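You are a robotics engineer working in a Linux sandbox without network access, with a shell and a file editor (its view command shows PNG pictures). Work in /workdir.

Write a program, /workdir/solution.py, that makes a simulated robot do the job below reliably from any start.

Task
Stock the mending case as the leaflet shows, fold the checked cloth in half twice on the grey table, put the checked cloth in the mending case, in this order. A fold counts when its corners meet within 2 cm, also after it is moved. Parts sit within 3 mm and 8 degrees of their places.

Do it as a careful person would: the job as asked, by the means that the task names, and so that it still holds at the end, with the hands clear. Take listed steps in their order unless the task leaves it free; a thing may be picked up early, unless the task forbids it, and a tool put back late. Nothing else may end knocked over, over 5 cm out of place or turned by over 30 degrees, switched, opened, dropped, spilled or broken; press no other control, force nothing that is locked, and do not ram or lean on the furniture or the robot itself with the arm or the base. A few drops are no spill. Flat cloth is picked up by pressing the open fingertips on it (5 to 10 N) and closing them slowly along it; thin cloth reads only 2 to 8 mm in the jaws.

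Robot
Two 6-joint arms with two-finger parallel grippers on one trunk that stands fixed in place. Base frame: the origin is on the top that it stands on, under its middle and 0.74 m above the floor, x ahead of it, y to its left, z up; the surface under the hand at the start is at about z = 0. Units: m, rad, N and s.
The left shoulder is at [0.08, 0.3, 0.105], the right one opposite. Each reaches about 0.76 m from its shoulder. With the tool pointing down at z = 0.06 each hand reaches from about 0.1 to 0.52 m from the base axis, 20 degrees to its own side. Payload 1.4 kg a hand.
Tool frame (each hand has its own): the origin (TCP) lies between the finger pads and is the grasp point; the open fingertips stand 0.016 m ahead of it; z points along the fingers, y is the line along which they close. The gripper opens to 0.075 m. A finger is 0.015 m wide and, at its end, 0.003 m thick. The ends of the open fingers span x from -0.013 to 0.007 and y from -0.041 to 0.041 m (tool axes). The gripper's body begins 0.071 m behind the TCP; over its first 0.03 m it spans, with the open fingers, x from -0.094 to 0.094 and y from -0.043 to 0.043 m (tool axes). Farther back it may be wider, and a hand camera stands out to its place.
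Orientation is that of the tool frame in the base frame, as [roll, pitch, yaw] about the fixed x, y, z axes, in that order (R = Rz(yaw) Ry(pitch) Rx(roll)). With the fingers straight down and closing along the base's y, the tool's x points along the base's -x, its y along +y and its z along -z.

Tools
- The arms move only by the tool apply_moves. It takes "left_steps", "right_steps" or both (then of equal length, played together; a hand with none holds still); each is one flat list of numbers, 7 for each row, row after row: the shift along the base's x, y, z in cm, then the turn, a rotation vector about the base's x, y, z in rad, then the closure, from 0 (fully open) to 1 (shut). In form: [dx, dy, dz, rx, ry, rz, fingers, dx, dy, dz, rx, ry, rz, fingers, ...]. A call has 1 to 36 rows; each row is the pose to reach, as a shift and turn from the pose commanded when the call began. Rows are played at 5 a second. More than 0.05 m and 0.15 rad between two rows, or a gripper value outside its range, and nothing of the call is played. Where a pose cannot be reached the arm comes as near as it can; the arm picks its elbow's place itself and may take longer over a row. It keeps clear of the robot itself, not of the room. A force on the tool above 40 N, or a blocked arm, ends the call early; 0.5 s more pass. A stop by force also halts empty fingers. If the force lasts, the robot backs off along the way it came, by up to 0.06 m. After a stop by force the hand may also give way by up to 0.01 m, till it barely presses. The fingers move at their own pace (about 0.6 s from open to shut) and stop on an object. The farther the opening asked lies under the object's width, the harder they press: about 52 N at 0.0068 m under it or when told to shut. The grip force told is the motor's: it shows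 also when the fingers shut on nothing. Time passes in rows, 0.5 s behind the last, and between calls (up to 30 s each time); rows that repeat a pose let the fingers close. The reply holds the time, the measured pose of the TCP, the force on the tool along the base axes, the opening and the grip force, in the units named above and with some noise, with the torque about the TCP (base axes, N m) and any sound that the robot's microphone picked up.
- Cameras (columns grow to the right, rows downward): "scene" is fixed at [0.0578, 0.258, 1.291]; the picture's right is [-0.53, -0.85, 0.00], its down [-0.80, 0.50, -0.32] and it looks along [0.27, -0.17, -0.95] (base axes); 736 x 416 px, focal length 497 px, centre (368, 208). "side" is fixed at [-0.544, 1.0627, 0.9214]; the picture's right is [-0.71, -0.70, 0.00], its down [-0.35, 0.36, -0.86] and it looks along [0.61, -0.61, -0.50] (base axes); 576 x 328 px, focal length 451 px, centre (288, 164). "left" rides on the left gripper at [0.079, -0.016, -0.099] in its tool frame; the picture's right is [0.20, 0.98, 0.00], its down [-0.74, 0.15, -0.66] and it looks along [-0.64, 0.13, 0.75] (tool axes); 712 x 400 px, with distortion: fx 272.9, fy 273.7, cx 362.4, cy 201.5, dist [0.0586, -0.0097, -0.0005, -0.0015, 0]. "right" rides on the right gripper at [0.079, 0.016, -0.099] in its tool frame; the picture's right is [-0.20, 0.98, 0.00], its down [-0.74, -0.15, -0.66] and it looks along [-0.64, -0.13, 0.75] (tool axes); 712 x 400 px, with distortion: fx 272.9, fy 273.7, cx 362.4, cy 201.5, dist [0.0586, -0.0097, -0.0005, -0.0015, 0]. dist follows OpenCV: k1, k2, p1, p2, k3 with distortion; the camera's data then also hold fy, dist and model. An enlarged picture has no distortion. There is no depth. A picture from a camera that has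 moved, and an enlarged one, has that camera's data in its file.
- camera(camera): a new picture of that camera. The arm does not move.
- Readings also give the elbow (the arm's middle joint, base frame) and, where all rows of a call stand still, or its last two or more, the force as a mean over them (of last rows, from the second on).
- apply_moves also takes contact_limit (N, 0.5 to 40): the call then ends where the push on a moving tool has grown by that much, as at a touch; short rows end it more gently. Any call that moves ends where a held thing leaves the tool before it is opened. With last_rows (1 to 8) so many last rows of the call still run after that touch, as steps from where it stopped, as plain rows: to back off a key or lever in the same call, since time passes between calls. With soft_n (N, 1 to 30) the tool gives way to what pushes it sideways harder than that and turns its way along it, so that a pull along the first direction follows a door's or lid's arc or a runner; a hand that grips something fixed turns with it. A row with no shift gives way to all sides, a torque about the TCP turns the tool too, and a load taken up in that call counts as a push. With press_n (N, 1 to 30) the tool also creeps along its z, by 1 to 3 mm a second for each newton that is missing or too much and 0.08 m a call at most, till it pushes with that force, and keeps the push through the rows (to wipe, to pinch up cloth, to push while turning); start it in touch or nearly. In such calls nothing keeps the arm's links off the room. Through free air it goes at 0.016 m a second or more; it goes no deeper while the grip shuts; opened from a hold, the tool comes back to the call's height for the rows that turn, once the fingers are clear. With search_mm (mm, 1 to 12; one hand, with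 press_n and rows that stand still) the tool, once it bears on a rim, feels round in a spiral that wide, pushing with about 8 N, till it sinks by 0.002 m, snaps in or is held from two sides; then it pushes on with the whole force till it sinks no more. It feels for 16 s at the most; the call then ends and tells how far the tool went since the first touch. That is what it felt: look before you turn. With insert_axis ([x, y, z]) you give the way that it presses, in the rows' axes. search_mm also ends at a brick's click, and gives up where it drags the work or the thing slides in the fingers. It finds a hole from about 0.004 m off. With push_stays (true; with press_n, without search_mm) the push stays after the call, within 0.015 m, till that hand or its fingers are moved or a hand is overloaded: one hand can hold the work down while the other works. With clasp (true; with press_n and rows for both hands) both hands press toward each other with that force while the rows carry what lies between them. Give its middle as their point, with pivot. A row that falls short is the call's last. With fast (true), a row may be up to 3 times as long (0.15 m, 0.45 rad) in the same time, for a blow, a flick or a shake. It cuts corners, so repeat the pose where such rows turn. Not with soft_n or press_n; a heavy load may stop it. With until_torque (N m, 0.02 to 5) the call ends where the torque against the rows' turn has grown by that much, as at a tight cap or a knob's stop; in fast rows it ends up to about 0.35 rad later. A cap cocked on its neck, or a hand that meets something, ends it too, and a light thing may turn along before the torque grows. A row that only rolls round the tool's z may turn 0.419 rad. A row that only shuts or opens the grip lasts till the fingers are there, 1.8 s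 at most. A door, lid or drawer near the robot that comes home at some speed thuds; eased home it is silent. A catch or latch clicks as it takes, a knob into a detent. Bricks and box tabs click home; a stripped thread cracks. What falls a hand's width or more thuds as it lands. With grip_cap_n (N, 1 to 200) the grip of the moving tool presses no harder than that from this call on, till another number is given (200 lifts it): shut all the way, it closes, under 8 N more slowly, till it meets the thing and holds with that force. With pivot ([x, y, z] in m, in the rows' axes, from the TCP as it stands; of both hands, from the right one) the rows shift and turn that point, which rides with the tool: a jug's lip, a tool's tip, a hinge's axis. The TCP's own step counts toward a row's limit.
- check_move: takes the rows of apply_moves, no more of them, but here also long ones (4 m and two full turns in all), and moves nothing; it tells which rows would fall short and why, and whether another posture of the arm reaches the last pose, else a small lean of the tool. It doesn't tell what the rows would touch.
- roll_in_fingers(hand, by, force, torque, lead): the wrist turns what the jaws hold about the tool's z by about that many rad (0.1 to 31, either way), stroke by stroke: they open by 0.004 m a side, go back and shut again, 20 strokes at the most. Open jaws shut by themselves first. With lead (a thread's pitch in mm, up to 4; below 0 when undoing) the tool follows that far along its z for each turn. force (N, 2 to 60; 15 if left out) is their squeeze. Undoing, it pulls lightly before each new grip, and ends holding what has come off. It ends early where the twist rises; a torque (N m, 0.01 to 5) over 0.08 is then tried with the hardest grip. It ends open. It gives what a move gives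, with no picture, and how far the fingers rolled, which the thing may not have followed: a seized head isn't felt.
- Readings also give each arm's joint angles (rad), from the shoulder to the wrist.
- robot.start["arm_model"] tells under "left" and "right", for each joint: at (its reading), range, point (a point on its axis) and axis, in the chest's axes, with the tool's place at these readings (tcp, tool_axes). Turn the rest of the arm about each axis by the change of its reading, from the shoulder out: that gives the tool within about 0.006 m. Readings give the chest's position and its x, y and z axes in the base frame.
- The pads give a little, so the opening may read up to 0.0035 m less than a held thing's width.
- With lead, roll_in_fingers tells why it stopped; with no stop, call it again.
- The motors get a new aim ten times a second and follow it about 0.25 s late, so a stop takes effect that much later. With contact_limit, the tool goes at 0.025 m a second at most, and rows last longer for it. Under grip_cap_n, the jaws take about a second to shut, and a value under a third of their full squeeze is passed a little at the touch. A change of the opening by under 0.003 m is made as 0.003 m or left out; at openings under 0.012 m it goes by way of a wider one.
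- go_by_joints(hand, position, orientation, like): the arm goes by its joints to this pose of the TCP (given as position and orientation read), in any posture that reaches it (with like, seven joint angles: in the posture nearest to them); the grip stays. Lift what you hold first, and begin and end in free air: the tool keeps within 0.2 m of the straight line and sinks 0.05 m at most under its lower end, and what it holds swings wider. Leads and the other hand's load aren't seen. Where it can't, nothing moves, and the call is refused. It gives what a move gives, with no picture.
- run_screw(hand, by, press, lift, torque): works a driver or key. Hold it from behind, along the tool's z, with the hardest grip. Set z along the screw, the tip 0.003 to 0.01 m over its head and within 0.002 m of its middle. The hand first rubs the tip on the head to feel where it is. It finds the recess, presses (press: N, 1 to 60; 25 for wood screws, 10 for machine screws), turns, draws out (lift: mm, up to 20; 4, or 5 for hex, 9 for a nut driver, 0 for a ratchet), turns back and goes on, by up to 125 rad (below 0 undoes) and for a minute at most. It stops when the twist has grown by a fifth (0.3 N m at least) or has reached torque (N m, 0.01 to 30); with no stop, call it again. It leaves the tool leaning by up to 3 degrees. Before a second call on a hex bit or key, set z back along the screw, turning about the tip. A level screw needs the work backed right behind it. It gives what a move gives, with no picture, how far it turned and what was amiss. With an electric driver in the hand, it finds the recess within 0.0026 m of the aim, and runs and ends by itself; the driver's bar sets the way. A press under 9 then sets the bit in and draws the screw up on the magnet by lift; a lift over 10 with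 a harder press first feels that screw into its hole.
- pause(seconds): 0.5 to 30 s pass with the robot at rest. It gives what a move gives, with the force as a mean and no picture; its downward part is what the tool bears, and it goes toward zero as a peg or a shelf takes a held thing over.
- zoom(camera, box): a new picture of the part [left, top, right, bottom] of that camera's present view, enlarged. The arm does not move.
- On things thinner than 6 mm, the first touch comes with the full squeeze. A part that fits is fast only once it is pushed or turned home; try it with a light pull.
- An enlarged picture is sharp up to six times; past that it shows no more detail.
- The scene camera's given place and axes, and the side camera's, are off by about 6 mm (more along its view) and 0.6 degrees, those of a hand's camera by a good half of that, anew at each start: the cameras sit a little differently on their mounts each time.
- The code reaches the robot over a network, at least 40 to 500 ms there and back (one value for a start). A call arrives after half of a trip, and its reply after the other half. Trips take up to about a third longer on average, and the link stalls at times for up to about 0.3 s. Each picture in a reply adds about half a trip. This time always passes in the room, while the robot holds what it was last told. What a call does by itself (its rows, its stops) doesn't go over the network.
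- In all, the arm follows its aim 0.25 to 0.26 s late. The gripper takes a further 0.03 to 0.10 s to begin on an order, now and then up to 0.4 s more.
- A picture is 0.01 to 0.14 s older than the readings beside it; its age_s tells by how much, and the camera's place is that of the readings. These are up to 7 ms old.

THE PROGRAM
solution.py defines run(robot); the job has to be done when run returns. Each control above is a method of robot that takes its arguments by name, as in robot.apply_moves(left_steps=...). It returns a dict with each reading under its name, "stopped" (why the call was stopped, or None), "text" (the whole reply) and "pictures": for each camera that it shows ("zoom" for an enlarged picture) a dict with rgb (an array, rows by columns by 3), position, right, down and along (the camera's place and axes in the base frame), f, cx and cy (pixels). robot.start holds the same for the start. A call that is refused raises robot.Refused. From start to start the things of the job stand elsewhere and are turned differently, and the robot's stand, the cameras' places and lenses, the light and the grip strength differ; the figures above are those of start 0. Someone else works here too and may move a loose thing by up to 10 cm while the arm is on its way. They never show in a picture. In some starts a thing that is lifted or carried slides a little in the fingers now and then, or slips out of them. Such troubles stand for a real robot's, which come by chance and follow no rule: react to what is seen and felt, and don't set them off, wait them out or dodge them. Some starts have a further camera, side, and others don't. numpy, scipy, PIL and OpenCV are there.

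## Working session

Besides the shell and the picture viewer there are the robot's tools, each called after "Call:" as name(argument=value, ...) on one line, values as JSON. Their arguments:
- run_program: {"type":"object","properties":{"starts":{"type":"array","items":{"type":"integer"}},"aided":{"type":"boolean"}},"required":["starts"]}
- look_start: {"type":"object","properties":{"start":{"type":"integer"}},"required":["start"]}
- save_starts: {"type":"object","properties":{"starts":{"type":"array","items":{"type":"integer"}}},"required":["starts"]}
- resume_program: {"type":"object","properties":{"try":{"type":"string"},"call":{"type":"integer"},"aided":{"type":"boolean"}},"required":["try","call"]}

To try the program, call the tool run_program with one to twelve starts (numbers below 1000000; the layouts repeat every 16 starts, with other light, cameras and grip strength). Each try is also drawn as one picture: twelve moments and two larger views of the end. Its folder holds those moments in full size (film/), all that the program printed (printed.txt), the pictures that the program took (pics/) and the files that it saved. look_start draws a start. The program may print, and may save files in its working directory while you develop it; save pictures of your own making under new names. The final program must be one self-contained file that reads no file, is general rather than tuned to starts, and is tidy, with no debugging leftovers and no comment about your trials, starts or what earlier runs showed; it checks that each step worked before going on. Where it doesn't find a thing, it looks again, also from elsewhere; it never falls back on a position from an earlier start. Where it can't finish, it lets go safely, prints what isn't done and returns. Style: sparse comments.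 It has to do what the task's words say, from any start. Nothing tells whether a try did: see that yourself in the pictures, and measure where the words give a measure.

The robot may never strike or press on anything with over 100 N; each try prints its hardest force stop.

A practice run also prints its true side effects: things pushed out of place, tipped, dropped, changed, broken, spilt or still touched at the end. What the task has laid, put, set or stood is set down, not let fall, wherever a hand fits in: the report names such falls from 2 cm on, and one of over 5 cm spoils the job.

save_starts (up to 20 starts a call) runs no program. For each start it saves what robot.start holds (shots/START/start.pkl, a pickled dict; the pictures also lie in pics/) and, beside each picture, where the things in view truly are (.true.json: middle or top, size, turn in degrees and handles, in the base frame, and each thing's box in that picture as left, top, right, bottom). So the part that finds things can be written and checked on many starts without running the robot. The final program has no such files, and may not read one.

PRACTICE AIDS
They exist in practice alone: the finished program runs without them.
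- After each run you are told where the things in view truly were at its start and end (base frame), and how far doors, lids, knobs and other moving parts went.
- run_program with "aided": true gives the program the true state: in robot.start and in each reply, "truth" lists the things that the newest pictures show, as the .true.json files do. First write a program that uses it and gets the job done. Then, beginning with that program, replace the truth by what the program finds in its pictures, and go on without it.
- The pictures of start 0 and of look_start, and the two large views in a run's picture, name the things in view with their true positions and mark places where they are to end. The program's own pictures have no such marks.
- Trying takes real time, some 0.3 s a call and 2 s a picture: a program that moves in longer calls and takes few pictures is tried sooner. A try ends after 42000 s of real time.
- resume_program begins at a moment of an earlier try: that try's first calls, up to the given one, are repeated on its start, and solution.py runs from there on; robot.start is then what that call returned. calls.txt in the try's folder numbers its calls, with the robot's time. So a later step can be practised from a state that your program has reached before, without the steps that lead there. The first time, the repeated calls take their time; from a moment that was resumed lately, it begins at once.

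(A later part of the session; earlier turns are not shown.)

Call:
run_program(starts=[522,523,524,525,526,527,528,529,530,531,532,533], aided=true)

```text
start 522: the program ran to its end; ended at 1060 s after 743 calls; force stops 0; side effects: none; picture: runs/189_start522/film.png
truly, at the start (base frame, m): cotton spool middle [0.123, -0.439, 0.017], turned -124.0 degrees; cotton spool middle [0.41, -0.429, 0.017], turned -116.0 degrees; cotton spool middle [0.235, -0.405, 0.017], turned 1.0 degrees; cotton spool middle [0.623, -0.323, 0.017], turned -165.0 degrees; cotton spool middle [0.309, -0.442, 0.017], turned -82.0 degrees; pin pot middle [0.337, -0.519, 0.013], turned -90.0 degrees; thimble middle [0.503, -0.441, 0.011], turned 87.0 degrees; needle tube middle [0.338, -0.589, 0.031], turned 54.0 degrees; tape measure middle [0.554, -0.508, 0.008], turned -115.0 degrees; checked cloth middle [0.332, 0.099, 0.001], its own corners [[0.164, 0.275, 0.002], [0.159, -0.059, 0.001], [0.492, -0.07, 0.001], [0.496, 0.264, 0.001]], 100% lying open; grey table top [0.348, -0.02, 0.0], turned -90.0 degrees; mending case top [0.441, -0.242, 0.005], turned -90.0 degrees; mending kit leaflet middle [0.666, 0.09, 0.143], turned -88.0 degrees; mending case middle [0.398, -0.242, 0.017], turned -90.0 degrees
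truly, at the end (base frame, m): cotton spool middle [0.26, -0.152, 0.028], turned 53.0 degrees; cotton spool middle [0.261, -0.197, 0.028], turned -28.0 degrees; cotton spool middle [0.261, -0.242, 0.028], turned 23.0 degrees; cotton spool middle [0.26, -0.287, 0.028], turned -90.0 degrees; cotton spool middle [0.26, -0.332, 0.028], turned -60.0 degrees; pin pot middle [0.302, -0.258, 0.018], turned -62.0 degrees; thimble middle [0.303, -0.151, 0.022], turned 126.0 degrees; needle tube middle [0.303, -0.2, 0.036], turned 52.0 degrees; tape measure middle [0.303, -0.326, 0.013], turned -98.0 degrees; checked cloth middle [0.461, -0.264, 0.01], its own corners [[0.392, -0.183, 0.018], [0.382, -0.188, 0.006], [0.382, -0.179, 0.008], [0.39, -0.178, 0.018]], 27% lying open; grey table top [0.348, -0.02, 0.0], turned -90.0 degrees; mending case top [0.441, -0.242, 0.005], turned -90.0 degrees; mending kit leaflet middle [0.666, 0.09, 0.143], turned -88.0 degrees
Done.

start 523: the program ran to its end; ended at 1032 s after 714 calls; force stops 0; side effects: none; picture: runs/189_start523/film.png
truly, at the start (base frame, m): cotton spool middle [0.531, -0.618, 0.017], turned 7.0 degrees; cotton spool middle [0.054, -0.442, 0.017], turned -139.0 degrees; cotton spool middle [0.25, -0.578, 0.017], turned -179.0 degrees; cotton spool middle [0.106, -0.578, 0.017], turned 72.0 degrees; cotton spool middle [0.043, -0.569, 0.017], turned -162.0 degrees; pin pot middle [0.345, -0.66, 0.013], turned -10.0 degrees; thimble middle [0.105, -0.484, 0.011], turned 62.0 degrees; needle tube middle [0.322, -0.599, 0.031], turned 141.0 degrees; tape measure middle [0.41, -0.603, 0.008], turned 149.0 degrees; checked cloth middle [0.322, -0.073, 0.001], its own corners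 [[0.147, 0.096, 0.002], [0.156, -0.238, 0.001], [0.489, -0.235, 0.001], [0.479, 0.099, 0.001]], 100% lying open; grey table top [0.298, -0.17, 0.0], turned -90.0 degrees; mending case top [0.391, -0.392, 0.005], turned -90.0 degrees; mending case middle [0.348, -0.392, 0.017], turned -90.0 degrees; mending kit leaflet middle [0.611, -0.036, 0.143], turned -88.0 degrees
truly, at the end (base frame, m): cotton spool middle [0.211, -0.302, 0.028], turned -27.0 degrees; cotton spool middle [0.211, -0.347, 0.028], turned 53.0 degrees; cotton spool middle [0.211, -0.392, 0.028], turned -173.0 degrees; cotton spool middle [0.211, -0.437, 0.028], turned 65.0 degrees; cotton spool middle [0.211, -0.482, 0.028], turned -85.0 degrees; pin pot middle [0.251, -0.407, 0.018], turned 41.0 degrees; thimble middle [0.252, -0.302, 0.022], turned 140.0 degrees; needle tube middle [0.253, -0.35, 0.036], turned 175.0 degrees; tape measure middle [0.252, -0.476, 0.013], turned -30.0 degrees; checked cloth middle [0.398, -0.391, 0.009], its own corners [[0.32, -0.316, 0.019], [0.319, -0.319, 0.006], [0.323, -0.308, 0.007], [0.32, -0.303, 0.02]], 27% lying open; grey table top [0.298, -0.17, 0.0], turned -90.0 degrees; mending case top [0.391, -0.392, 0.005], turned -90.0 degrees; mending kit leaflet middle [0.611, -0.036, 0.143], turned -88.0 degrees; mending case middle [0.348, -0.392, 0.017], turned -90.0 degrees
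Done.

start 524: the program ran to its end; ended at 1122 s after 775 calls; force stops 0; side effects: none; picture: runs/189_start524/film.png
truly, at the start (base frame, m): cotton spool middle [0.262, -0.296, 0.017], turned -46.0 degrees; cotton spool middle [0.373, -0.397, 0.017], turned -142.0 degrees; cotton spool middle [0.131, -0.433, 0.017], turned -128.0 degrees; cotton spool middle [0.579, -0.356, 0.017], turned -25.0 degrees; cotton spool middle [0.436, -0.303, 0.017], turned 135.0 degrees; pin pot middle [0.485, -0.388, 0.013], turned 57.0 degrees; thimble middle [0.306, -0.489, 0.011], turned -143.0 degrees; needle tube middle [0.636, -0.378, 0.031], turned 104.0 degrees; tape measure middle [0.141, -0.214, 0.008], turned 153.0 degrees; checked cloth middle [0.353, 0.18, 0.001], its own corners [[0.157, 0.325, 0.002], [0.21, -0.005, 0.001], [0.539, 0.041, 0.001], [0.487, 0.37, 0.001]], 100% lying open; grey table top [0.348, 0.08, 0.0], turned -90.0 degrees; mending case top [0.441, -0.142, 0.005], turned -90.0 degrees; mending case middle [0.398, -0.142, 0.017], turned -90.0 degrees; mending kit leaflet middle [0.664, 0.196, 0.143], turned -93.0 degrees
truly, at the end (base frame, m): cotton spool middle [0.261, -0.052, 0.028], turned 33.0 degrees; cotton spool middle [0.261, -0.096, 0.028], turned -54.0 degrees; cotton spool middle [0.261, -0.142, 0.028], turned -125.0 degrees; cotton spool middle [0.262, -0.186, 0.028], turned -19.0 degrees; cotton spool middle [0.261, -0.231, 0.028], turned 153.0 degrees; pin pot middle [0.302, -0.158, 0.018], turned 69.0 degrees; thimble middle [0.304, -0.051, 0.022], turned -114.0 degrees; needle tube middle [0.303, -0.099, 0.036], turned 150.0 degrees; tape measure middle [0.302, -0.226, 0.013], turned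 151.0 degrees; checked cloth middle [0.454, -0.15, 0.012], its own corners [[0.377, -0.071, 0.019], [0.369, -0.077, 0.006], [0.375, -0.078, 0.008], [0.384, -0.064, 0.015]], 25% lying open; grey table top [0.348, 0.08, 0.0], turned -90.0 degrees; mending case top [0.441, -0.142, 0.005], turned -90.0 degrees; mending case middle [0.398, -0.142, 0.017], turned -90.0 degrees; mending kit leaflet middle [0.664, 0.196, 0.143], turned -93.0 degrees
Not done: the corners of the folded cloth may not meet within 2 cm

start 525: the program ran to its end; ended at 1023 s after 736 calls; force stops 0; side effects: none; picture: runs/189_start525/film.png
truly, at the start (base frame, m): cotton spool middle [0.056, -0.473, 0.017], turned -27.0 degrees; cotton spool middle [0.288, -0.62, 0.017], turned 107.0 degrees; cotton spool middle [0.468, -0.498, 0.017], turned 150.0 degrees; cotton spool middle [0.14, -0.47, 0.017], turned 128.0 degrees; cotton spool middle [0.198, -0.545, 0.017], turned -156.0 degrees; pin pot middle [0.396, -0.567, 0.013], turned 113.0 degrees; thimble middle [0.585, -0.343, 0.011], turned 150.0 degrees; needle tube middle [0.487, -0.581, 0.031], turned -117.0 degrees; tape measure middle [0.256, -0.475, 0.008], turned 70.0 degrees; checked cloth middle [0.334, 0.066, 0.001], its own corners [[0.168, 0.244, 0.002], [0.159, -0.089, 0.001], [0.491, -0.105, 0.001], [0.5, 0.229, 0.001]], 100% lying open; grey table top [0.298, -0.07, 0.0], turned -90.0 degrees; mending case top [0.391, -0.292, 0.005], turned -90.0 degrees; mending kit leaflet middle [0.613, 0.055, 0.143], turned -87.0 degrees
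truly, at the end (base frame, m): cotton spool middle [0.211, -0.202, 0.028], turned 85.0 degrees; cotton spool middle [0.211, -0.247, 0.028], turned 145.0 degrees; cotton spool middle [0.211, -0.293, 0.028], turned 104.0 degrees; cotton spool middle [0.211, -0.337, 0.028], turned 112.0 degrees; cotton spool middle [0.211, -0.382, 0.028], turned -109.0 degrees; pin pot middle [0.253, -0.308, 0.018], turned 137.0 degrees; thimble middle [0.253, -0.202, 0.022], turned 171.0 degrees; needle tube middle [0.253, -0.25, 0.036], turned -86.0 degrees; tape measure middle [0.251, -0.376, 0.013], turned 106.0 degrees; checked cloth middle [0.397, -0.29, 0.01], its own corners [[0.322, -0.218, 0.018], [0.318, -0.216, 0.006], [0.32, -0.207, 0.006], [0.318, -0.203, 0.021]], 27% lying open; grey table top [0.298, -0.07, 0.0], turned -90.0 degrees; mending case top [0.391, -0.292, 0.005], turned -90.0 degrees; mending kit leaflet middle [0.613, 0.055, 0.143], turned -87.0 degrees
Done.

start 526: the program ran to its end; ended at 1031 s after 711 calls; force stops 0; side effects: none; picture: runs/189_start526/film.png
truly, at the start (base frame, m): cotton spool middle [0.465, -0.314, 0.017], turned 29.0 degrees; cotton spool middle [0.592, -0.308, 0.017], turned -33.0 degrees; cotton spool middle [0.27, -0.454, 0.017], turned 60.0 degrees; cotton spool middle [0.146, -0.342, 0.017], turned 137.0 degrees; cotton spool middle [0.273, -0.372, 0.017], turned 65.0 degrees; pin pot middle [0.342, -0.43, 0.013], turned 57.0 degrees; thimble middle [0.162, -0.124, 0.011], turned 9.0 degrees; needle tube middle [0.473, -0.396, 0.031], turned -18.0 degrees; tape measure middle [0.331, -0.327, 0.008], turned -177.0 degrees; checked cloth middle [0.369, 0.211, 0.001], its own corners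 [[0.194, 0.38, 0.002], [0.203, 0.046, 0.001], [0.536, 0.049, 0.001], [0.526, 0.383, 0.001]], 100% lying open; grey table top [0.348, 0.08, 0.0], turned -90.0 degrees; mending case top [0.441, -0.142, 0.005], turned -90.0 degrees; mending case middle [0.398, -0.142, 0.017], turned -90.0 degrees; mending kit leaflet middle [0.674, 0.284, 0.143], turned -91.0 degrees
truly, at the end (base frame, m): cotton spool middle [0.261, -0.052, 0.028], turned 109.0 degrees; cotton spool middle [0.261, -0.097, 0.028], turned 41.0 degrees; cotton spool middle [0.261, -0.142, 0.028], turned 77.0 degrees; cotton spool middle [0.261, -0.187, 0.028], turned -143.0 degrees; cotton spool middle [0.261, -0.232, 0.028], turned 102.0 degrees; pin pot middle [0.302, -0.158, 0.018], turned 83.0 degrees; thimble middle [0.303, -0.052, 0.022], turned -51.0 degrees; needle tube middle [0.303, -0.1, 0.036], turned 35.0 degrees; tape measure middle [0.301, -0.226, 0.013], turned -159.0 degrees; checked cloth middle [0.454, -0.159, 0.011], its own corners [[0.377, -0.083, 0.018], [0.374, -0.088, 0.006], [0.376, -0.083, 0.007], [0.383, -0.072, 0.015]], 26% lying open; grey table top [0.348, 0.08, 0.0], turned -90.0 degrees; mending case top [0.441, -0.142, 0.005], turned -90.0 degrees; mending case middle [0.398, -0.142, 0.017], turned -90.0 degrees; mending kit leaflet middle [0.674, 0.284, 0.143], turned -91.0 degrees
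Done.

start 527: the program ran to its end; ended at 1285 s after 759 calls; force stops 0; side effects: none; picture: runs/189_start527/film.png
truly, at the start (base frame, m): cotton spool middle [0.34, -0.462, 0.017], turned 42.0 degrees; cotton spool middle [0.438, -0.356, 0.017], turned 110.0 degrees; cotton spool middle [0.577, -0.315, 0.017], turned -36.0 degrees; cotton spool middle [0.215, -0.371, 0.017], turned 172.0 degrees; cotton spool middle [0.581, -0.475, 0.017], turned 101.0 degrees; pin pot middle [0.191, -0.281, 0.013], turned -2.0 degrees; thimble middle [0.186, -0.18, 0.011], turned -105.0 degrees; needle tube middle [0.269, -0.467, 0.031], turned -115.0 degrees; tape measure middle [0.149, -0.461, 0.008], turned -81.0 degrees; checked cloth middle [0.335, 0.195, 0.001], its own corners [[0.136, 0.335, 0.002], [0.197, 0.007, 0.001], [0.525, 0.061, 0.001], [0.464, 0.389, 0.001]], 100% lying open; grey table top [0.348, 0.08, 0.0], turned -90.0 degrees; mending case top [0.441, -0.142, 0.005], turned -90.0 degrees; mending case middle [0.398, -0.142, 0.017], turned -90.0 degrees; mending kit leaflet middle [0.659, 0.2, 0.143], turned -88.0 degrees
truly, at the end (base frame, m): cotton spool middle [0.261, -0.052, 0.028], turned 152.0 degrees; cotton spool middle [0.261, -0.096, 0.028], turned -168.0 degrees; cotton spool middle [0.261, -0.141, 0.028], turned -24.0 degrees; cotton spool middle [0.261, -0.187, 0.028], turned -138.0 degrees; cotton spool middle [0.261, -0.231, 0.028], turned 117.0 degrees; pin pot middle [0.302, -0.158, 0.018], turned 25.0 degrees; thimble middle [0.303, -0.052, 0.022], turned -154.0 degrees; needle tube middle [0.303, -0.1, 0.036], turned -40.0 degrees; tape measure middle [0.302, -0.226, 0.013], turned -58.0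 degrees; checked cloth middle [0.452, -0.169, 0.011], its own corners [[0.373, -0.095, 0.019], [0.373, -0.097, 0.006], [0.376, -0.09, 0.007], [0.379, -0.085, 0.016]], 25% lying open; grey table top [0.348, 0.08, 0.0], turned -90.0 degrees; mending case top [0.441, -0.142, 0.005], turned -90.0 degrees; mending case middle [0.398, -0.142, 0.017], turned -90.0 degrees; mending kit leaflet middle [0.659, 0.2, 0.143], turned -88.0 degrees
Done.

start 528: the program ran to its end; ended at 941 s after 713 calls; force stops 0; side effects: none; picture: runs/189_start528/film.png
truly, at the start (base frame, m): cotton spool middle [0.608, -0.289, 0.017], turned -85.0 degrees; cotton spool middle [0.57, -0.341, 0.017], turned -99.0 degrees; cotton spool middle [0.171, -0.197, 0.017], turned 55.0 degrees; cotton spool middle [0.337, -0.315, 0.017], turned 88.0 degrees; cotton spool middle [0.617, -0.213, 0.017], turned -111.0 degrees; pin pot middle [0.293, -0.381, 0.013], turned 149.0 degrees; thimble middle [0.333, -0.47, 0.011], turned -112.0 degrees; needle tube middle [0.398, -0.299, 0.031], turned 33.0 degrees; tape measure middle [0.475, -0.467, 0.008], turned -158.0 degrees; checked cloth middle [0.386, 0.232, 0.001], its own corners [[0.227, 0.417, 0.002], [0.205, 0.084, 0.001], [0.536, 0.055, 0.001], [0.559, 0.388, 0.001]], 100% lying open; grey table top [0.348, 0.08, 0.0], turned -90.0 degrees; mending case top [0.441, -0.142, 0.005], turned -90.0 degrees; mending case middle [0.398, -0.142, 0.017], turned -90.0 degrees; mending kit leaflet middle [0.647, 0.203, 0.143], turned -90.0 degrees
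truly, at the end (base frame, m): cotton spool middle [0.261, -0.052, 0.028], turned -14.0 degrees; cotton spool middle [0.261, -0.097, 0.028], turned -29.0 degrees; cotton spool middle [0.261, -0.142, 0.028], turned 36.0 degrees; cotton spool middle [0.261, -0.187, 0.028], turned 92.0 degrees; cotton spool middle [0.262, -0.232, 0.028], turned -129.0 degrees; pin pot middle [0.302, -0.158, 0.018], turned 175.0 degrees; thimble middle [0.303, -0.051, 0.022], turned 37.0 degrees; needle tube middle [0.303, -0.1, 0.036], turned 72.0 degrees; tape measure middle [0.302, -0.226, 0.013], turned -148.0 degrees; checked cloth middle [0.448, -0.141, 0.01], its own corners [[0.366, -0.067, 0.019], [0.368, -0.071, 0.006], [0.371, -0.06, 0.006], [0.365, -0.06, 0.017]], 27% lying open; grey table top [0.348, 0.08, 0.0], turned -90.0 degrees; mending case top [0.441, -0.142, 0.005], turned -90.0 degrees; mending case middle [0.398, -0.142, 0.017], turned -90.0 degrees
Done.

start 529: the program ran to its end; ended at 58 s after 34 calls; force stops 0; side effects: none; picture: runs/189_start529/film.png
truly, at the start (base frame, m): cotton spool middle [0.13, -0.549, 0.017], turned 121.0 degrees; cotton spool middle [0.202, -0.575, 0.017], turned -163.0 degrees; cotton spool middle [0.37, -0.457, 0.017], turned -91.0 degrees; cotton spool middle [0.022, -0.419, 0.017], turned 75.0 degrees; cotton spool middle [0.473, -0.537, 0.017], turned 107.0 degrees; pin pot middle [0.28, -0.479, 0.013], turned 41.0 degrees; needle tube middle [0.431, -0.588, 0.031], turned 64.0 degrees; tape measure middle [0.617, -0.387, 0.008], turned 70.0 degrees; checked cloth middle [0.334, 0.078, 0.001], its own corners [[0.124, 0.201, 0.002], [0.21, -0.121, 0.001], [0.533, -0.041, 0.001],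 [0.446, 0.281, 0.001]], 100% lying open; mending case top [0.391, -0.292, 0.005], turned -90.0 degrees; mending case middle [0.348, -0.292, 0.017], turned -90.0 degrees; mending kit leaflet middle [0.614, 0.014, 0.143], turned -91.0 degrees
truly, at the end (base frame, m): cotton spool middle [0.13, -0.549, 0.017], turned 121.0 degrees; cotton spool middle [0.202, -0.575, 0.017], turned -163.0 degrees; cotton spool middle [0.37, -0.457, 0.017], turned -91.0 degrees; cotton spool middle [0.022, -0.419, 0.017], turned 75.0 degrees; cotton spool middle [0.473, -0.537, 0.017], turned 107.0 degrees; pin pot middle [0.28, -0.479, 0.013], turned 41.0 degrees; needle tube middle [0.431, -0.588, 0.031], turned 64.0 degrees; tape measure middle [0.617, -0.387, 0.008], turned 70.0 degrees; checked cloth middle [0.334, 0.078, 0.001], its own corners [[0.124, 0.201, 0.002], [0.21, -0.121, 0.001], [0.533, -0.041, 0.001], [0.446, 0.281, 0.001]], 100% lying open; mending case top [0.391, -0.292, 0.005], turned -90.0 degrees; mending kit leaflet middle [0.614, 0.014, 0.143], turned -91.0 degrees
Not done: stock the case, fold the cloth twice, put the cloth in the case (the mending case was not found)

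start 530: the program ran to its end; ended at 940 s after 686 calls; force stops 0; side effects: none; picture: runs/189_start530/film.png
truly, at the start (base frame, m): cotton spool middle [0.306, -0.59, 0.017], turned 42.0 degrees; cotton spool middle [0.118, -0.582, 0.017], turned -128.0 degrees; cotton spool middle [0.396, -0.587, 0.017], turned -150.0 degrees; cotton spool middle [-0.015, -0.398, 0.017], turned 23.0 degrees; cotton spool middle [0.114, -0.524, 0.017], turned 66.0 degrees; pin pot middle [0.403, -0.642, 0.013], turned 72.0 degrees; thimble middle [0.24, -0.616, 0.011], turned 137.0 degrees; needle tube middle [0.537, -0.478, 0.031], turned -17.0 degrees; tape measure middle [0.127, -0.659, 0.008], turned 171.0 degrees; checked cloth middle [0.277, -0.04, 0.001], its own corners [[0.059, 0.07, 0.002], [0.166, -0.246, 0.001], [0.483, -0.146, 0.001], [0.377, 0.17, 0.001]], 100% lying open; grey table top [0.298, -0.17, 0.0], turned -90.0 degrees; mending case top [0.391, -0.392, 0.005], turned -90.0 degrees; mending case middle [0.348, -0.392, 0.017], turned -90.0 degrees; mending kit leaflet middle [0.613, -0.023, 0.143], turned -88.0 degrees
truly, at the end (base frame, m): cotton spool middle [0.211, -0.302, 0.028], turned 169.0 degrees; cotton spool middle [0.211, -0.347, 0.028], turned 17.0 degrees; cotton spool middle [0.211, -0.391, 0.028], turned -150.0 degrees; cotton spool middle [0.21, -0.437, 0.028], turned -146.0 degrees; cotton spool middle [0.211, -0.481, 0.028], turned 124.0 degrees; pin pot middle [0.251, -0.407, 0.018], turned 105.0 degrees; thimble middle [0.253, -0.303, 0.022], turned -116.0 degrees; needle tube middle [0.253, -0.349, 0.036], turned -27.0 degrees; tape measure middle [0.252, -0.475, 0.013], turned 77.0 degrees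; checked cloth middle [0.407, -0.411, 0.01], its own corners [[0.332, -0.338, 0.017], [0.327, -0.337, 0.006], [0.329, -0.324, 0.007], [0.326, -0.333, 0.017]], 28% lying open; grey table top [0.298, -0.17, 0.0], turned -90.0 degrees; mending case top [0.391, -0.392, 0.005], turned -90.0 degrees; mending case middle [0.348, -0.392, 0.017], turned -90.0 degrees; mending kit leaflet middle [0.613, -0.023, 0.143], turned -88.0 degrees
Done.

start 531: the program ran to its end; ended at 960 s after 675 calls; force stops 0; side effects: none; picture: runs/189_start531/film.png
truly, at the start (base frame, m): cotton spool middle [0.429, -0.584, 0.017], turned 102.0 degrees; cotton spool middle [0.557, -0.492, 0.017], turned -61.0 degrees; cotton spool middle [0.473, -0.566, 0.017], turned -85.0 degrees; cotton spool middle [-0.007, -0.446, 0.017], turned 120.0 degrees; cotton spool middle [0.31, -0.71, 0.017], turned 102.0 degrees; pin pot middle [0.603, -0.441, 0.013], turned -161.0 degrees; thimble middle [0.214, -0.69, 0.011], turned 23.0 degrees; needle tube middle [0.584, -0.56, 0.031], turned -131.0 degrees; tape measure middle [0.243, -0.606, 0.008], turned 13.0 degrees; checked cloth middle [0.323, -0.017, 0.001], its own corners [[0.105, 0.092, 0.002], [0.213, -0.224, 0.001], [0.529, -0.122, 0.001], [0.421, 0.194, 0.001]], 100% lying open; grey table top [0.298, -0.17, 0.0], turned -90.0 degrees; mending case top [0.391, -0.392, 0.005], turned -90.0 degrees; mending kit leaflet middle [0.614, 0.011, 0.143], turned -91.0 degrees; mending case middle [0.348, -0.392, 0.017], turned -90.0 degrees
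truly, at the end (base frame, m): cotton spool middle [0.212, -0.302, 0.028], turned -140.0 degrees; cotton spool middle [0.211, -0.347, 0.028], turned -122.0 degrees; cotton spool middle [0.212, -0.392, 0.028], turned -126.0 degrees; cotton spool middle [0.212, -0.437, 0.028], turned 171.0 degrees; cotton spool middle [0.212, -0.482, 0.028], turned 56.0 degrees; pin pot middle [0.253, -0.408, 0.018], turned -132.0 degrees; thimble middle [0.253, -0.301, 0.022], turned 25.0 degrees; needle tube middle [0.254, -0.35, 0.036], turned -141.0 degrees; tape measure middle [0.253, -0.476, 0.013], turned -85.0 degrees; checked cloth middle [0.411, -0.394, 0.01], its own corners [[0.334, -0.31, 0.018], [0.34, -0.307, 0.007], [0.346, -0.309, 0.008], [0.345, -0.304, 0.015]], 26% lying open; grey table top [0.298, -0.17, 0.0], turned -90.0 degrees; mending case top [0.391, -0.392, 0.005], turned -90.0 degrees; mending kit leaflet middle [0.614, 0.011, 0.143], turned -91.0 degrees; mending case middle [0.348, -0.392, 0.017], turned -90.0 degrees
Done.

start 532: the program ran to its end; ended at 1110 s after 685 calls; force stops 0; side effects: none; picture: runs/189_start532/film.png
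truly, at the start (base frame, m): cotton spool middle [0.238, -0.55, 0.017], turned -22.0 degrees; cotton spool middle [0.297, -0.564, 0.017], turned -26.0 degrees; cotton spool middle [0.179, -0.671, 0.017], turned -90.0 degrees; cotton spool middle [0.074, -0.525, 0.017], turned -172.0 degrees; cotton spool middle [0.421, -0.557, 0.017], turned 168.0 degrees; pin pot middle [0.36, -0.617, 0.013], turned -133.0 degrees; thimble middle [0.366, -0.712, 0.011], turned -142.0 degrees; needle tube middle [0.007, -0.447, 0.031], turned -57.0 degrees; tape measure middle [0.113, -0.59, 0.008], turned 7.0 degrees; checked cloth middle [0.284, -0.082, 0.001], its own corners [[0.092, 0.068, 0.002], [0.136, -0.263, 0.001], [0.466, -0.226, 0.001], [0.423, 0.105, 0.001]], 100% lying open; grey table top [0.298, -0.17, 0.0], turned -90.0 degrees; mending case top [0.391, -0.392, 0.005], turned -90.0 degrees; mending case middle [0.348, -0.392, 0.017], turned -90.0 degrees; mending kit leaflet middle [0.611, -0.083, 0.143], turned -89.0 degrees
truly, at the end (base frame, m): cotton spool middle [0.211, -0.302, 0.028], turned 109.0 degrees; cotton spool middle [0.211, -0.347, 0.028], turned 86.0 degrees; cotton spool middle [0.211, -0.392, 0.028], turned -65.0 degrees; cotton spool middle [0.212, -0.437, 0.028], turned -90.0 degrees; cotton spool middle [0.211, -0.482, 0.028], turned 172.0 degrees; pin pot middle [0.252, -0.409, 0.018], turned -87.0 degrees; thimble middle [0.254, -0.302, 0.022], turned -105.0 degrees; needle tube middle [0.253, -0.35, 0.036], turned 59.0 degrees; tape measure middle [0.253, -0.476, 0.013], turned -71.0 degrees; checked cloth middle [0.404, -0.391, 0.009], its own corners [[0.326, -0.315, 0.018], [0.326, -0.318, 0.006], [0.326, -0.309, 0.008],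 [0.327, -0.303, 0.018]], 27% lying open; grey table top [0.298, -0.17, 0.0], turned -90.0 degrees; mending case top [0.391, -0.392, 0.005], turned -90.0 degrees; mending kit leaflet middle [0.611, -0.083, 0.143], turned -89.0 degrees; mending case middle [0.348, -0.392, 0.017], turned -90.0 degrees
Done.

start 533: the program ran to its end; ended at 1065 s after 776 calls; force stops 0; side effects: none; picture: runs/189_start533/film.png
truly, at the start (base frame, m): cotton spool middle [0.391, -0.34, 0.017], turned 119.0 degrees; cotton spool middle [0.42, -0.41, 0.017], turned 96.0 degrees; cotton spool middle [0.271, -0.38, 0.017], turned 52.0 degrees; cotton spool middle [0.318, -0.478, 0.017], turned -21.0 degrees; cotton spool middle [0.153, -0.262, 0.017], turned 86.0 degrees; pin pot middle [0.335, -0.321, 0.013], turned 126.0 degrees; thimble middle [0.583, -0.333, 0.011], turned 71.0 degrees; needle tube middle [0.445, -0.316, 0.031], turned 153.0 degrees; tape measure middle [0.223, -0.44, 0.008], turned 131.0 degrees; checked cloth middle [0.365, 0.21, 0.001], its own corners [[0.146, 0.317, 0.002], [0.257, 0.003, 0.001], [0.572, 0.107, 0.001], [0.461, 0.422, 0.001]], 100% lying open; grey table top [0.348, 0.08, 0.0], turned -90.0 degrees; mending case top [0.441, -0.142, 0.005], turned -90.0 degrees; mending case middle [0.398, -0.142, 0.017], turned -90.0 degrees; mending kit leaflet middle [0.662, 0.301, 0.143], turned -94.0 degrees
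truly, at the end (base frame, m): cotton spool middle [0.261, -0.052, 0.028], turned -153.0 degrees; cotton spool middle [0.261, -0.096, 0.028], turned -179.0 degrees; cotton spool middle [0.261, -0.142, 0.028], turned 68.0 degrees; cotton spool middle [0.261, -0.187, 0.028], turned -30.0 degrees; cotton spool middle [0.262, -0.232, 0.028], turned 119.0 degrees; pin pot middle [0.302, -0.158, 0.018], turned 132.0 degrees; thimble middle [0.303, -0.052, 0.022], turned 90.0 degrees; needle tube middle [0.303, -0.1, 0.036], turned -176.0 degrees; tape measure middle [0.301, -0.226, 0.013], turned -175.0 degrees; checked cloth middle [0.438, -0.149, 0.012], its own corners [[0.371, -0.07, 0.014], [0.36, -0.077, 0.006], [0.365, -0.066, 0.007], [0.364, -0.071, 0.017]], 25% lying open; grey table top [0.348, 0.08, 0.0], turned -90.0 degrees; mending case top [0.441, -0.142, 0.005], turned -90.0 degrees; mending case middle [0.398, -0.142, 0.017], turned -90.0 degrees
Done.
```

```bash
cd /workdir; python3 f13.py '189_' v; python3 f13.py '18[689]_' | tail -3; grep -H "TROUBLE\|REFUSED" runs/189_*/log.txt | cut -c14-190; cat runs/189_start529/log.txt | cut -c1-170 | head; python3 - <<'E'
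from devlib import *
V=runviews('189_start529'); print([v['n'] for v in V]); print(V[0]['frame'])
ims=[cv2.resize(cv2.imread(v['file']),(560,315)) for v in V]
while len(ims)%3: ims.append(0*ims[0])
cv2.imwrite('v/a.png',np.vstack([np.hstack(ims[i:i+3]) for i in range(0,len(ims),3)]))
E
```

```text
189_start529 no fold
189/522 -8,5,10 -8,0,12 -2,-3,0 M15 | 0,10,11 -6,8,11 -4,0,1 M17 |
189/523 -1,0,12 -11,-4,13 -6,0,0 M21 | 2,-1,12 -10,-1,14 -6,2,0 M21 |
189/524 -2,8,10 -15,0,8 -1,0,0 M18 | -6,5,12 -14,12,8 0,3,1 M21 |
189/525 -3,8,10 -10,-3,14 -4,-2,0 M20 | 6,3,12 -8,-1,15 -4,1,0 M19 |
189/526 8,3,10 -12,0,8 -2,-1,0 M19 | -2,2,12 -14,8,8 -2,1,0 M20 |
189/527 1,3,11 -8,0,9 -2,-1,1 M14 | 2,-2,12 -8,4,10 -4,2,0 M16 |
189/528 0,-8,11 -2,-8,9 -4,0,0 M14 | 2,-4,13 -6,-4,11 -6,2,0 M15 |
189/530 5,5,10 1,-3,12 -5,-1,0 M15 | 8,4,10 2,-2,10 -6,1,0 M17 |
189/531 2,4,12 -6,0,10 -2,0,0 M13 | 2,-9,10 -4,2,8 1,3,0 M15 |
189/532 -4,2,10 -12,-1,10 -4,-2,0 M19 | 2,0,11 -10,1,11 -4,0,1 M19 |
189/533 -6,17,7 0,2,14 -4,0,0 M21 | -2,8,8 0,2,10 -6,2,0 M15 |
11 mean [-0.7  4.3 10.4] [-7.5 -1.6 10.7] [-3.4 -0.9  0.4] sd [4.5 5.7 1.2] [5.1 2.8 2.1] [1.6 1.  0.3] M 13 14 14 15 15 18 19 19 20 21 21
11 mean [ 1.1  1.6 11.3] [-7.1  2.6 10.5] [-3.7  1.5  0.5] sd [3.7 5.2 1.4] [4.9 4.8 2.1] [2.3 1.  0.3] M 15 15 15 16 17 17 19 19 20 21 21
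soft fail 0.40, with shift (4, -2) 0.27
23 mean [ 0.   1.4 10.6] [-7.5 -2.5  9.5] [-3.5 -0.4  0.3] sd [4.2 5.7 1.6] [5.6 3.1 2.5] [1.6 1.1 0.3] M 11 12 12 13 13 13 13 14 14 15 15 16 17 18 19 19 19 19 20 21 21 21 24
23 mean [ 1.5 -0.3 11.5] [-7.3  1.7 10.1] [-3.8  1.7  0.4] sd [5.4 6.6 1.8] [5.1 5.6 2.4] [2.2 0.9 0.4] M 12 12 14 15 15 15 16 16 16 17 17 17 19 19 19 20 20 20 21 21 23 25 30
soft fail 0.42, with shift (3, -1) 0.36
t524/log.txt:190 270s  TROUBLE thimble Trouble('it is no longer where it was') [('pick', 1667), ('sight', 1653)]
t525/log.txt:375 501s  TROUBLE grey Trouble('it is no longer where it was') [('pick', 1667), ('sight', 1653)]
t531/log.txt:516 732s  TROUBLE the right arm fell short [('persist', 2588), ('fold_twice', 2475), ('fold', 2462), ('arrange', 2452), ('slide', 2442), ('carry', 1350), ('play', 1
4 0s     view 0 scene learn_room
4 0s  table [ 0.308 -0.102 -0.   ] leaflet [ 0.579 -0.04  -0.   ] 0.5981
6 8s     move l 16  [391.3 297.7 435.4] F [0.6, 0.2, 2.0] gap 0.075 0.0
8 13s     move r 19  [  78.7 -571.9  300.5] F [1.7, 0.2, -0.6] gap 0.075 0.0
9 13s     view 1 scene sight_case
9 13s  case likeness 0.2999
11 18s     move l 11  [231.9 301.1 285.8] F [0.9, -1.8, 1.9] gap 0.075 0.0
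12 18s     view 2 scene sight_case
12 18s  case likeness 0.2905
14 23s     move l 14  [121.2 458.2 284.7] F [0.5, 0.5, 1.0] gap 0.075 0.0
[4, 9, 12, 15, 18, 23, 26, 30, 34]
[[-0.8717 -0.1159  0.4761 -0.547 ]
 [-0.49    0.2062 -0.847   1.6225]
 [-0.     -0.9716 -0.2366  0.5853]
 [ 0.      0.      0.      1.    ]]
```

View /workdir/v/a.png

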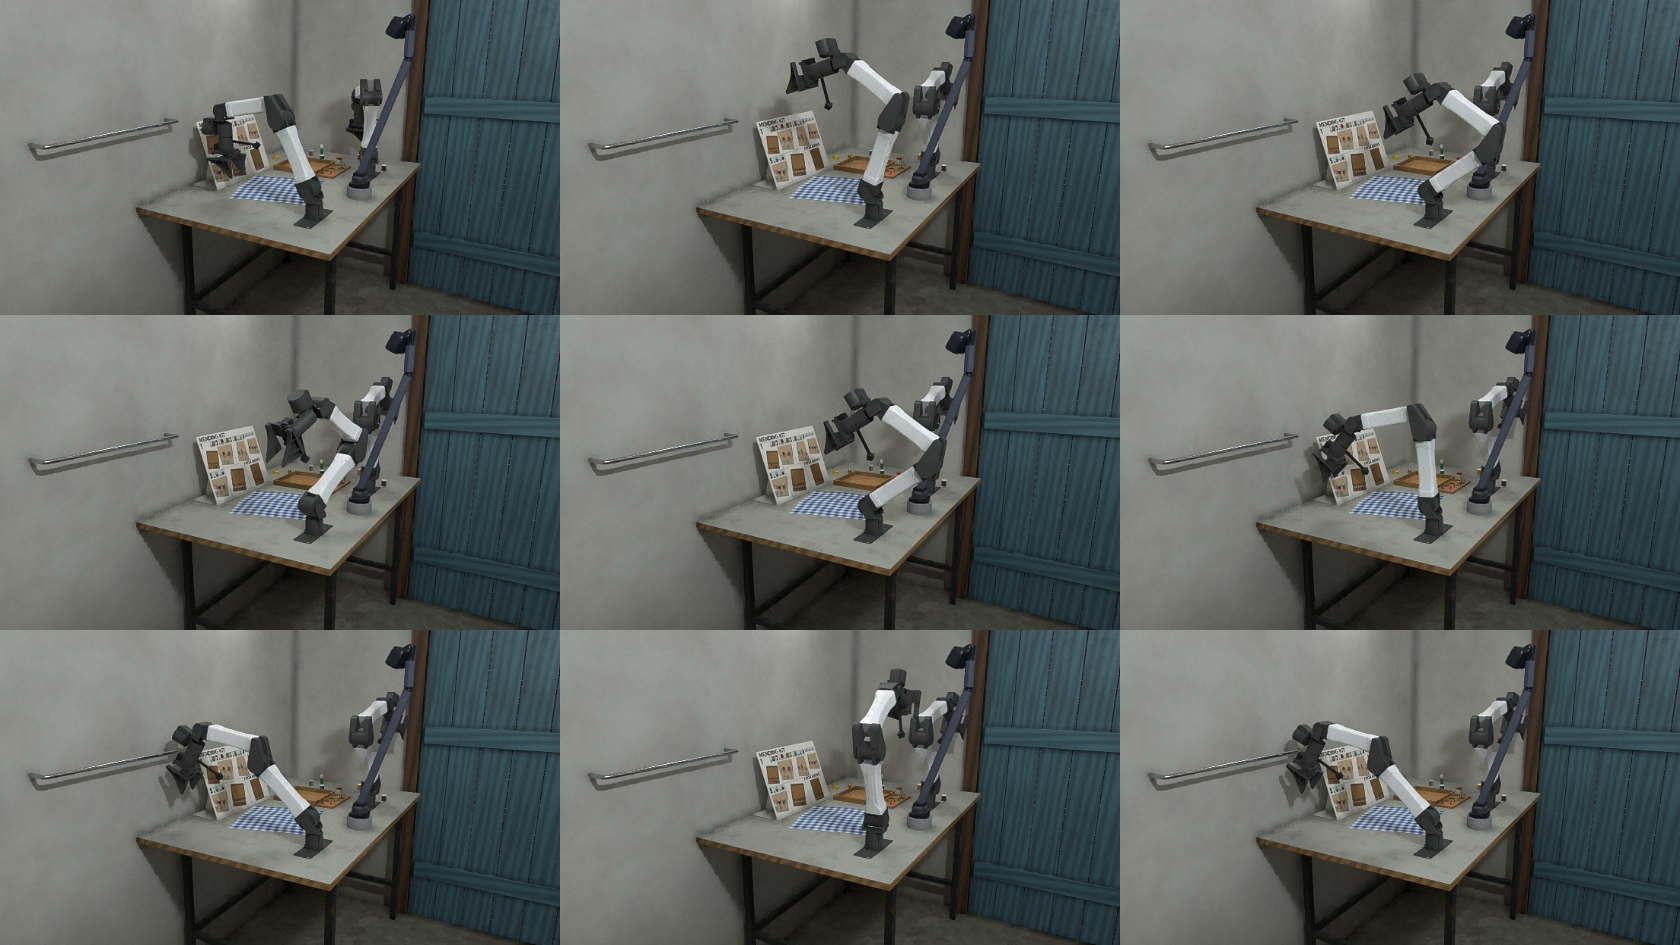

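```bash
cd /workdir && cat > t154.py <<'E'
import glob,pickle,numpy as np,re
P={}
for f in glob.glob('shots/*/start.pkl'):
    s=pickle.load(open(f,'rb'))['pictures']; P[int(f.split('/')[1])]=(np.array(s['scene']['position']),s['scene']['f'],'side' in s and np.array(s['side']['position']).round(2))
for f in glob.glob('runs/*/views.pkl'):
    n=int(re.findall(r'start(\d+)',f)[0])
    if n in P: continue
    try: v=pickle.load(open(f,'rb'))
    except Exception: continue
    if v['camera']=='scene': P[n]=(v['frame'][:3,3],v['focal'],None)
el=lambda p:np.degrees(np.arctan2(p[2],np.linalg.norm(p[:2]-[.35,-.2])))
print(len(P)); 
for n in sorted(P,key=lambda n:el(P[n][0]))[:22]: p,f,s=P[n]; print(n,p.round(2),'el %.0f d %.2f f %.0f'%(el(p),np.linalg.norm(p-[.35,-.2,0]),f),s)
E
python3 t154.py; cat src/3_room.py | sed -n 1,146p
```

```text
209
529 [-0.55  1.62  0.59] el 16 d 2.11 f 572 None
430 [-0.56  1.19  0.7 ] el 23 d 1.80 f 572 [0.32 0.31 1.32]
453 [-0.37  0.86  0.75] el 30 d 1.48 f 535 [0.21 0.41 1.3 ]
6 [-0.44  1.15  0.94] el 31 d 1.82 f 572 [-1.    1.34  0.74]
37 [-0.52  1.1   0.95] el 31 d 1.83 f 572 None
462 [-0.39  0.79  0.76] el 31 d 1.45 f 532 [0.09 0.28 1.3 ]
494 [-0.28  0.83  0.82] el 34 d 1.46 f 544 [-0.64  1.21  0.49]
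31 [-0.37  0.78  0.84] el 35 d 1.48 f 503 [-1.12  1.54  1.49]
517 [-0.31  0.78  0.89] el 37 d 1.48 f 542 None
437 [-0.17  0.86  0.92] el 38 d 1.49 f 553 [0.01 0.36 1.28]
533 [0.18 0.98 0.93] el 38 d 1.51 f 465 None
21 [-0.08  0.85  0.98] el 41 d 1.50 f 555 [0.04 0.28 1.3 ]
15 [0.57 0.89 1.  ] el 42 d 1.49 f 518 [-0.21  1.11  0.43]
502 [-0.09  1.09  1.23] el 42 d 1.84 f 572 None
527 [0.56 0.87 1.03] el 43 d 1.49 f 508 None
10 [0.06 0.79 1.01] el 44 d 1.45 f 475 [ 0.35 -0.12  1.36]
325 [-0.03  1.05  1.31] el 45 d 1.85 f 572 None
405 [-0.08  0.71  1.09] el 47 d 1.48 f 558 [-0.42  0.92  0.56]
5 [-0.12  0.95  1.36] el 48 d 1.84 f 572 [0.22 0.32 1.33]
485 [-0.1   0.68  1.1 ] el 48 d 1.48 f 554 [-0.45  1.2   0.89]
501 [0.05 0.71 1.14] el 50 d 1.49 f 572 None
490 [-0.1   0.    0.62] el 51 d 0.79 f 272 [0.2  0.12 1.35]


# --------------------------------------------------------------- obstacles

def box_distance(points, low, high):
    beyond = np.maximum(np.subtract(low, points), points - high)
    return norm(np.maximum(beyond, 0)) + np.minimum(beyond.max(-1), 0)


def rod_distance(points, foot, axis, radius, length):
    along = (points - foot) @ axis
    aside = np.sqrt(np.maximum(((points - foot) ** 2).sum(-1) - along ** 2, 0)) - radius
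    beyond = np.maximum(-along, along - length)
    return (np.hypot(np.maximum(aside, 0), np.maximum(beyond, 0))
            + np.minimum(np.maximum(aside, beyond), 0))


def body_distance(points):
    """Distance to the robot's fixed parts."""
    near = [rod_distance(points, np.array([-.015, 0, 0]), Z, .05, .1),
            rod_distance(points, np.array([-.015, 0, .05]), unit(Z - .15 * X), .04, .9)]
    near += [box_distance(points - flat(place(root)), [-.036, -.1, 0], [.036, .1, .075]) for root in ROOTS.values()]
    return np.min(near, 0)


def self_clearance(side, joints, balls):
    """Room between a hand and the robot's body, its own shoulder and its upper arm."""
    frames = links(ROOTS[side], joints)
    shoulder = ROOTS[side] @ pose(0 * Z, rot(np.outer(joints[:, 0], Z)))
    points = [apply(frame, balls[:, :3]) for frame in
              (frames[3], inverse(shoulder) @ frames[3], inverse(frames[0]) @ frames[3])]
    near = [body_distance(points[0]),
            box_distance(points[1], [-.04, -.03, -.03], [.06, .03, .027]),
            box_distance(points[2], [-.044, -.026, -.03], [.044, .026, .264])]
    return (np.min(near, 0) - balls[:, 3]).min(-1)


def case_distance(points):
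    """Distance to the case, for points in its frame."""
    mirrored = np.stack([points[..., 0], abs(points[..., 1]), points[..., 2]], -1)
    boxes = [([CASE_FRONT, -1, 0], [TRAY_FRONT, CASE_SIDE, BOARD]),
             ([TRAY_FRONT, -1, 0], [CASE_BACK, CASE_SIDE, TRAY_FLOOR]),
             ([TRAY_FRONT, -1, 0], [TRAY_FRONT + WALL, CASE_SIDE, WALL_TOP]),
             ([CASE_BACK - WALL, -1, 0], [CASE_BACK, CASE_SIDE, WALL_TOP]),
             ([TRAY_FRONT, CASE_SIDE - WALL, 0], [CASE_BACK, CASE_SIDE, WALL_TOP])]
    radii = {'needle tube': .0115, 'thimble': .007, **dict.fromkeys(THREADS, .003)}
    return np.min([box_distance(mirrored, *box) for box in boxes]
                  + [rod_distance(points, flat(np.array(SEATS[name][:3])), Z, radius, SEATS[name][2])
                     for name, radius in radii.items()], 0)


TABLE_HALF = np.array([.4, .6, 0])
LEAFLET = np.array([[0, .21, 0], [0, -.21, 0], [.098, -.21, .285], [.098, .21, .285]])


def best_fitting(merit, *stages):
    """Grid search for x, y and yaw, each stage round the best of the one before."""
    best = np.zeros(3)
    for axes in stages:
        states = best + grid(*axes)
        merits = np.concatenate([merit(planar(some)) for some in np.array_split(states, 20)])
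        best = states[merits.argmax()]
    return planar(best), merits.max()


def find_table(view, standing):
    """The table's frame; the given points lie over it."""
    points, tangents = border(rectangle(-TABLE_HALF[0], TABLE_HALF[0], TABLE_HALF[1], 0), 40)
    inward = np.cross(Z, tangents)
    foreign = (1 - view.colour('table')) * view.free

    def merit(frames):
        rims = [np.multiply(*alignment(view, apply(frames, points + k * inward), tangents)) for k in span(.008, .004)]
        along = np.reshape(rims, (len(rims), len(frames), -1, 10)).mean(3).max(0).mean(1)
        bare = 1 - lookup(foreign, view.project(apply(frames, points + .04 * inward))).mean(1)
        beyond = np.maximum(abs(apply(inverse(frames), flat(standing))) - TABLE_HALF - .03, 0)
        return along + bare - 5 * beyond.max((1, 2))
    return best_fitting(merit, (np.arange(.15, .4, .008), span(.24, .008), [0]),
                        (span(.008, .002), span(.008, .002), span(.015, .005)))


def find_leaflet(view):
    points, tangents = border(LEAFLET, 14)
    inward = unit(np.cross(np.cross(tangents, LEAFLET.mean(0) - points), tangents))
    light = np.log(view.soft.mean(2) + 10)
    drawings = grid([.3], np.linspace(-.17, .17, 9), np.linspace(.04, .2, 5))
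    drawings[:, 0] = drawings[:, 2] * LEAFLET[2, 0] / LEAFLET[2, 2]

    def merit(frames):
        inner, outer = (view.project(apply(frames, points + k * inward)) for k in (.004, -.008))
        step = np.clip((lookup(light, inner) - lookup(light, outer)) / .2, -1, 1)
        drawn = lookup(view.colour('wood') * view.free, view.project(apply(frames, drawings))).mean(1)
        return (step * view.shows(outer)).mean(1) + np.minimum(drawn, .25)
    return best_fitting(merit, (np.arange(.4, .7, .007), span(.6, .012), span(.3, .04)),
                        (span(.008, .002), span(.012, .002), span(.04, .01)))


class Room:
    """What stands where, as far as it has been seen."""

    def __init__(self):
        self.table = self.leaflet = self.case = None
        self.parts = []

    def on_table(self, points, margin=0.):
        return (abs(apply(inverse(self.table), points)) < TABLE_HALF - margin)[..., :2].all(-1)

    def case_area(self):
        return apply(self.case, grid([-.03, 0, .03, .06, .14, .22, .3], span(.13, .0325), [0]))

    def grounded(self, points):
        """The points let down onto the table or the case."""
        x, y, _ = np.moveaxis(apply(inverse(self.case), points), -1, 0)
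        inside = (CASE_FRONT < x) & (x < CASE_BACK) & (abs(y) < CASE_SIDE)
        return flat(points) + np.multiply.outer(inside * np.where(x < TRAY_FRONT, BOARD, TRAY_FLOOR), Z)

    def far_distance(self, points):
        """Distance to the leaflet and to the walls that may stand behind and beside the table."""
        local = apply(inverse(self.table), points)
        walls = np.minimum(TABLE_HALF[0] - local[..., 0], TABLE_HALF[1] + .04 - abs(local[..., 1]))
        if self.leaflet is None:
            return walls
        local = apply(inverse(self.leaflet), points)
        slope = unit(LEAFLET[2] - LEAFLET[1])
        local[..., 0] = local[..., 0] * slope[2] - local[..., 2] * slope[0]
        return np.minimum(walls, box_distance(local, [0, -.21, -1], [.15, .21, .29]))

    def distance(self, points, without=None):
        near = self.far_distance(points)
        low = points[..., 2] < .12
        things = [part.distance(points[low]) for part in self.parts if part is not without]
        if self.case is not None:
            things.append(case_distance(apply(inverse(self.case), points[low])))
        near[low] = np.min([near[low]] + things, 0)
        return near

    def in_sight(self, part, eyes):
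        """From which places nothing stands before the part."""
        rays = part.middle + unit(eyes - part.middle)[:, None] * np.arange(.02, .16, .01)[:, None]
        return np.minimum(self.distance(rays, part), body_distance(rays)).min(1) > .008

    def free_spots(self, step):
        spots = self.grounded(apply(self.table, grid(span(TABLE_HALF[0], step), span(TABLE_HALF[1], step), [0])))
        above = spots + .004 * Z
        near = [self.far_distance(above), body_distance(above), case_distance(apply(inverse(self.case), above))]
        return spots[np.min(near, 0) > .002]
```

```bash
cd /workdir && sed -n '/^def case_likeness/,$p' src/2_vision.py; grep -n "rig.look\|scene" src/6_stock.py src/4_parts.py; cat > t155.py <<'E'
from devlib import *
V=runviews('189_start529')
for v in V[1:]:
    t=time.time(); c,l=find_case(load(v)); print(v['n'],place(c),heading(c[:3,0]),l,time.time()-t)
E
python3 t155.py | grep -v likeness
```

```text
def case_likeness(view, frames):
    """How well the picture's colours agree with a case at each of the frames."""
    def share(colour, points):
        pixels = view.project(apply(frames, points))
        return np.where(view.shows(pixels), lookup(view.colour(colour), pixels), .25).mean(1)

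    discs = [share(name + ' disc', ring([0, SEATS[name][1], BOARD], .012, 6)[0]) for name in THREADS]
    inside = np.vstack([border(rectangle(-.019, .28, .112, BOARD), 7)[0],
                        grid([.021, .06], np.linspace(-.1, .1, 5), [BOARD])])
    wood = share('wood', inside) - share('wood', border(rectangle(-.04, .33, .15, BOARD), 5)[0])
    return np.average([*discs, wood], 0, [1, 1, 1, 1, .4, 2])


def find_case(view):
    """The likeliest rough frame for the case anywhere on the table, and its likeness."""
    spots = grid(np.arange(-.1, .75, .008), np.arange(-.85, .85, .008), [BOARD])
    clues = [(name + ' disc', SEATS[name][1] * Y, .006) for name in ('teal', 'pink')] + [('wood', TRAY_MIDDLE, .1)]
    states = []
    for colour, centre, radius in clues:
        pixels = view.project(spots[:, None] + ring(0 * Z, radius, 12)[0])
        strength = lookup(view.colour(colour) * view.free, pixels).mean(1)
        for spot, yaw in product(spots[np.argsort(-strength)[:40]], span(PI, .07)):
            states.append(flat(spot - rot(yaw * Z) @ centre) + yaw * Z)
    best = states[case_likeness(view, planar(np.array(states))).argmax()]
    frames = planar(best + grid(span(.012, .002), span(.012, .002), span(.08, .02)))
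    merit = case_likeness(view, frames)
    dev('case likeness', merit.max())  #D
    return frames[merit.argmax()], merit.max()


def spot_case(view, case):
    """The case's rough frame in a view whose own frame may be some degrees off."""
    def frames(changes):
        return pose(view.eye + changes[..., :3], rot(changes[..., 3:])) @ pose(-view.eye) @ case

    random = np.random.default_rng(0)
    changes = random.normal(0, np.repeat([.015, .06], 3), (6000, 6))
    for _ in range(7):
        best = changes[np.argsort(-case_likeness(view, frames(changes)))[:40]]
        changes = random.multivariate_normal(best.mean(0), 1.5 * np.cov(best.T), 1200)
    return frames(best.mean(0))


def fit_case(view, case, doubt=.004, blockers=()):
    """The camera's frame in the case's frame, fitted to the case's edges; None if they don't fit."""
    local = inverse(case) @ view.frame
    given, guess = view.frame, local.copy()
    marks = CASE_MARKS[((place(local) - CASE_MARKS[:, :3]) * CASE_MARKS[:, 9:12]).sum(1) <= 0]
    for part in blockers:
        marks = marks[~part.hides(apply(case, marks[:, :3]), view.eye)]
    reaches = [r for r in (.012, .008, .005, .003) if r <= 2 * doubt] + [.002, .0012, .0008]
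    for reach in reaches:
        used = marks[marks[:, 12] > 0] if reach > .002 else marks
        view.frame = local
        shown = view.shows(view.project(used[:, :3])).sum()
        found, pixels, across = view.edges(used[:, :3], used[:, 3:6], reach, used[:, 6:9])
        noise = max(.4, reach * np.median(view.scale(used[:, :3])) / 4)
        view.frame = given
        if found.sum() < 40:
            return None

        def misses(change):
            frame = nudged(local, change)
            miss = ((view.project(used[found, :3], frame) - pixels) * across).sum(1)
            return np.r_[miss / noise, (place(frame) - place(guess)) / doubt]
        fit = least_squares(misses, np.zeros(6), loss='cauchy', x_scale=.003, max_nfev=15)
        local = nudged(local, fit.x)
    good = (abs(fit.fun[:-3]) * noise < .8).sum()
    dev('case fit', good, shown, level=2)  #D
    return local if good > max(60, .62 * shown) else None
src/6_stock.py:60:        """Look where least has been seen, in turn with the scene camera and with the hand."""
src/6_stock.py:68:                self.note(self.rig.look(spot + grid([-.19, .19], [-.22, .22], [0])))
9 [ 0.3736 -0.3574  0.    ] 0.39999999999999997 0.2998981587588787 0.277937650680542
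12 [ 0.268  -0.3045 -0.    ] -0.17 0.29045678302645683 0.25310564041137695
15 [ 0.4371 -0.5099  0.    ] 1.59 0.29806307796388865 0.2501347064971924
18 [ 0.2829 -0.4037  0.    ] 0.37000000000000005 0.30247089080512524 0.2545962333679199
23 [ 0.228 -0.332  0.   ] 0.04 0.28219265342340805 0.2605571746826172
26 [ 0.3691 -0.2081 -0.    ] -1.53 0.300026389559207 0.2511875629425049
30 [ 0.228 -0.334  0.   ] 0.02 0.2849015207029879 0.26265788078308105
34 [ 0.3671 -0.2001 -0.    ] -1.53 0.2979115503840148 0.2586333751678467
```

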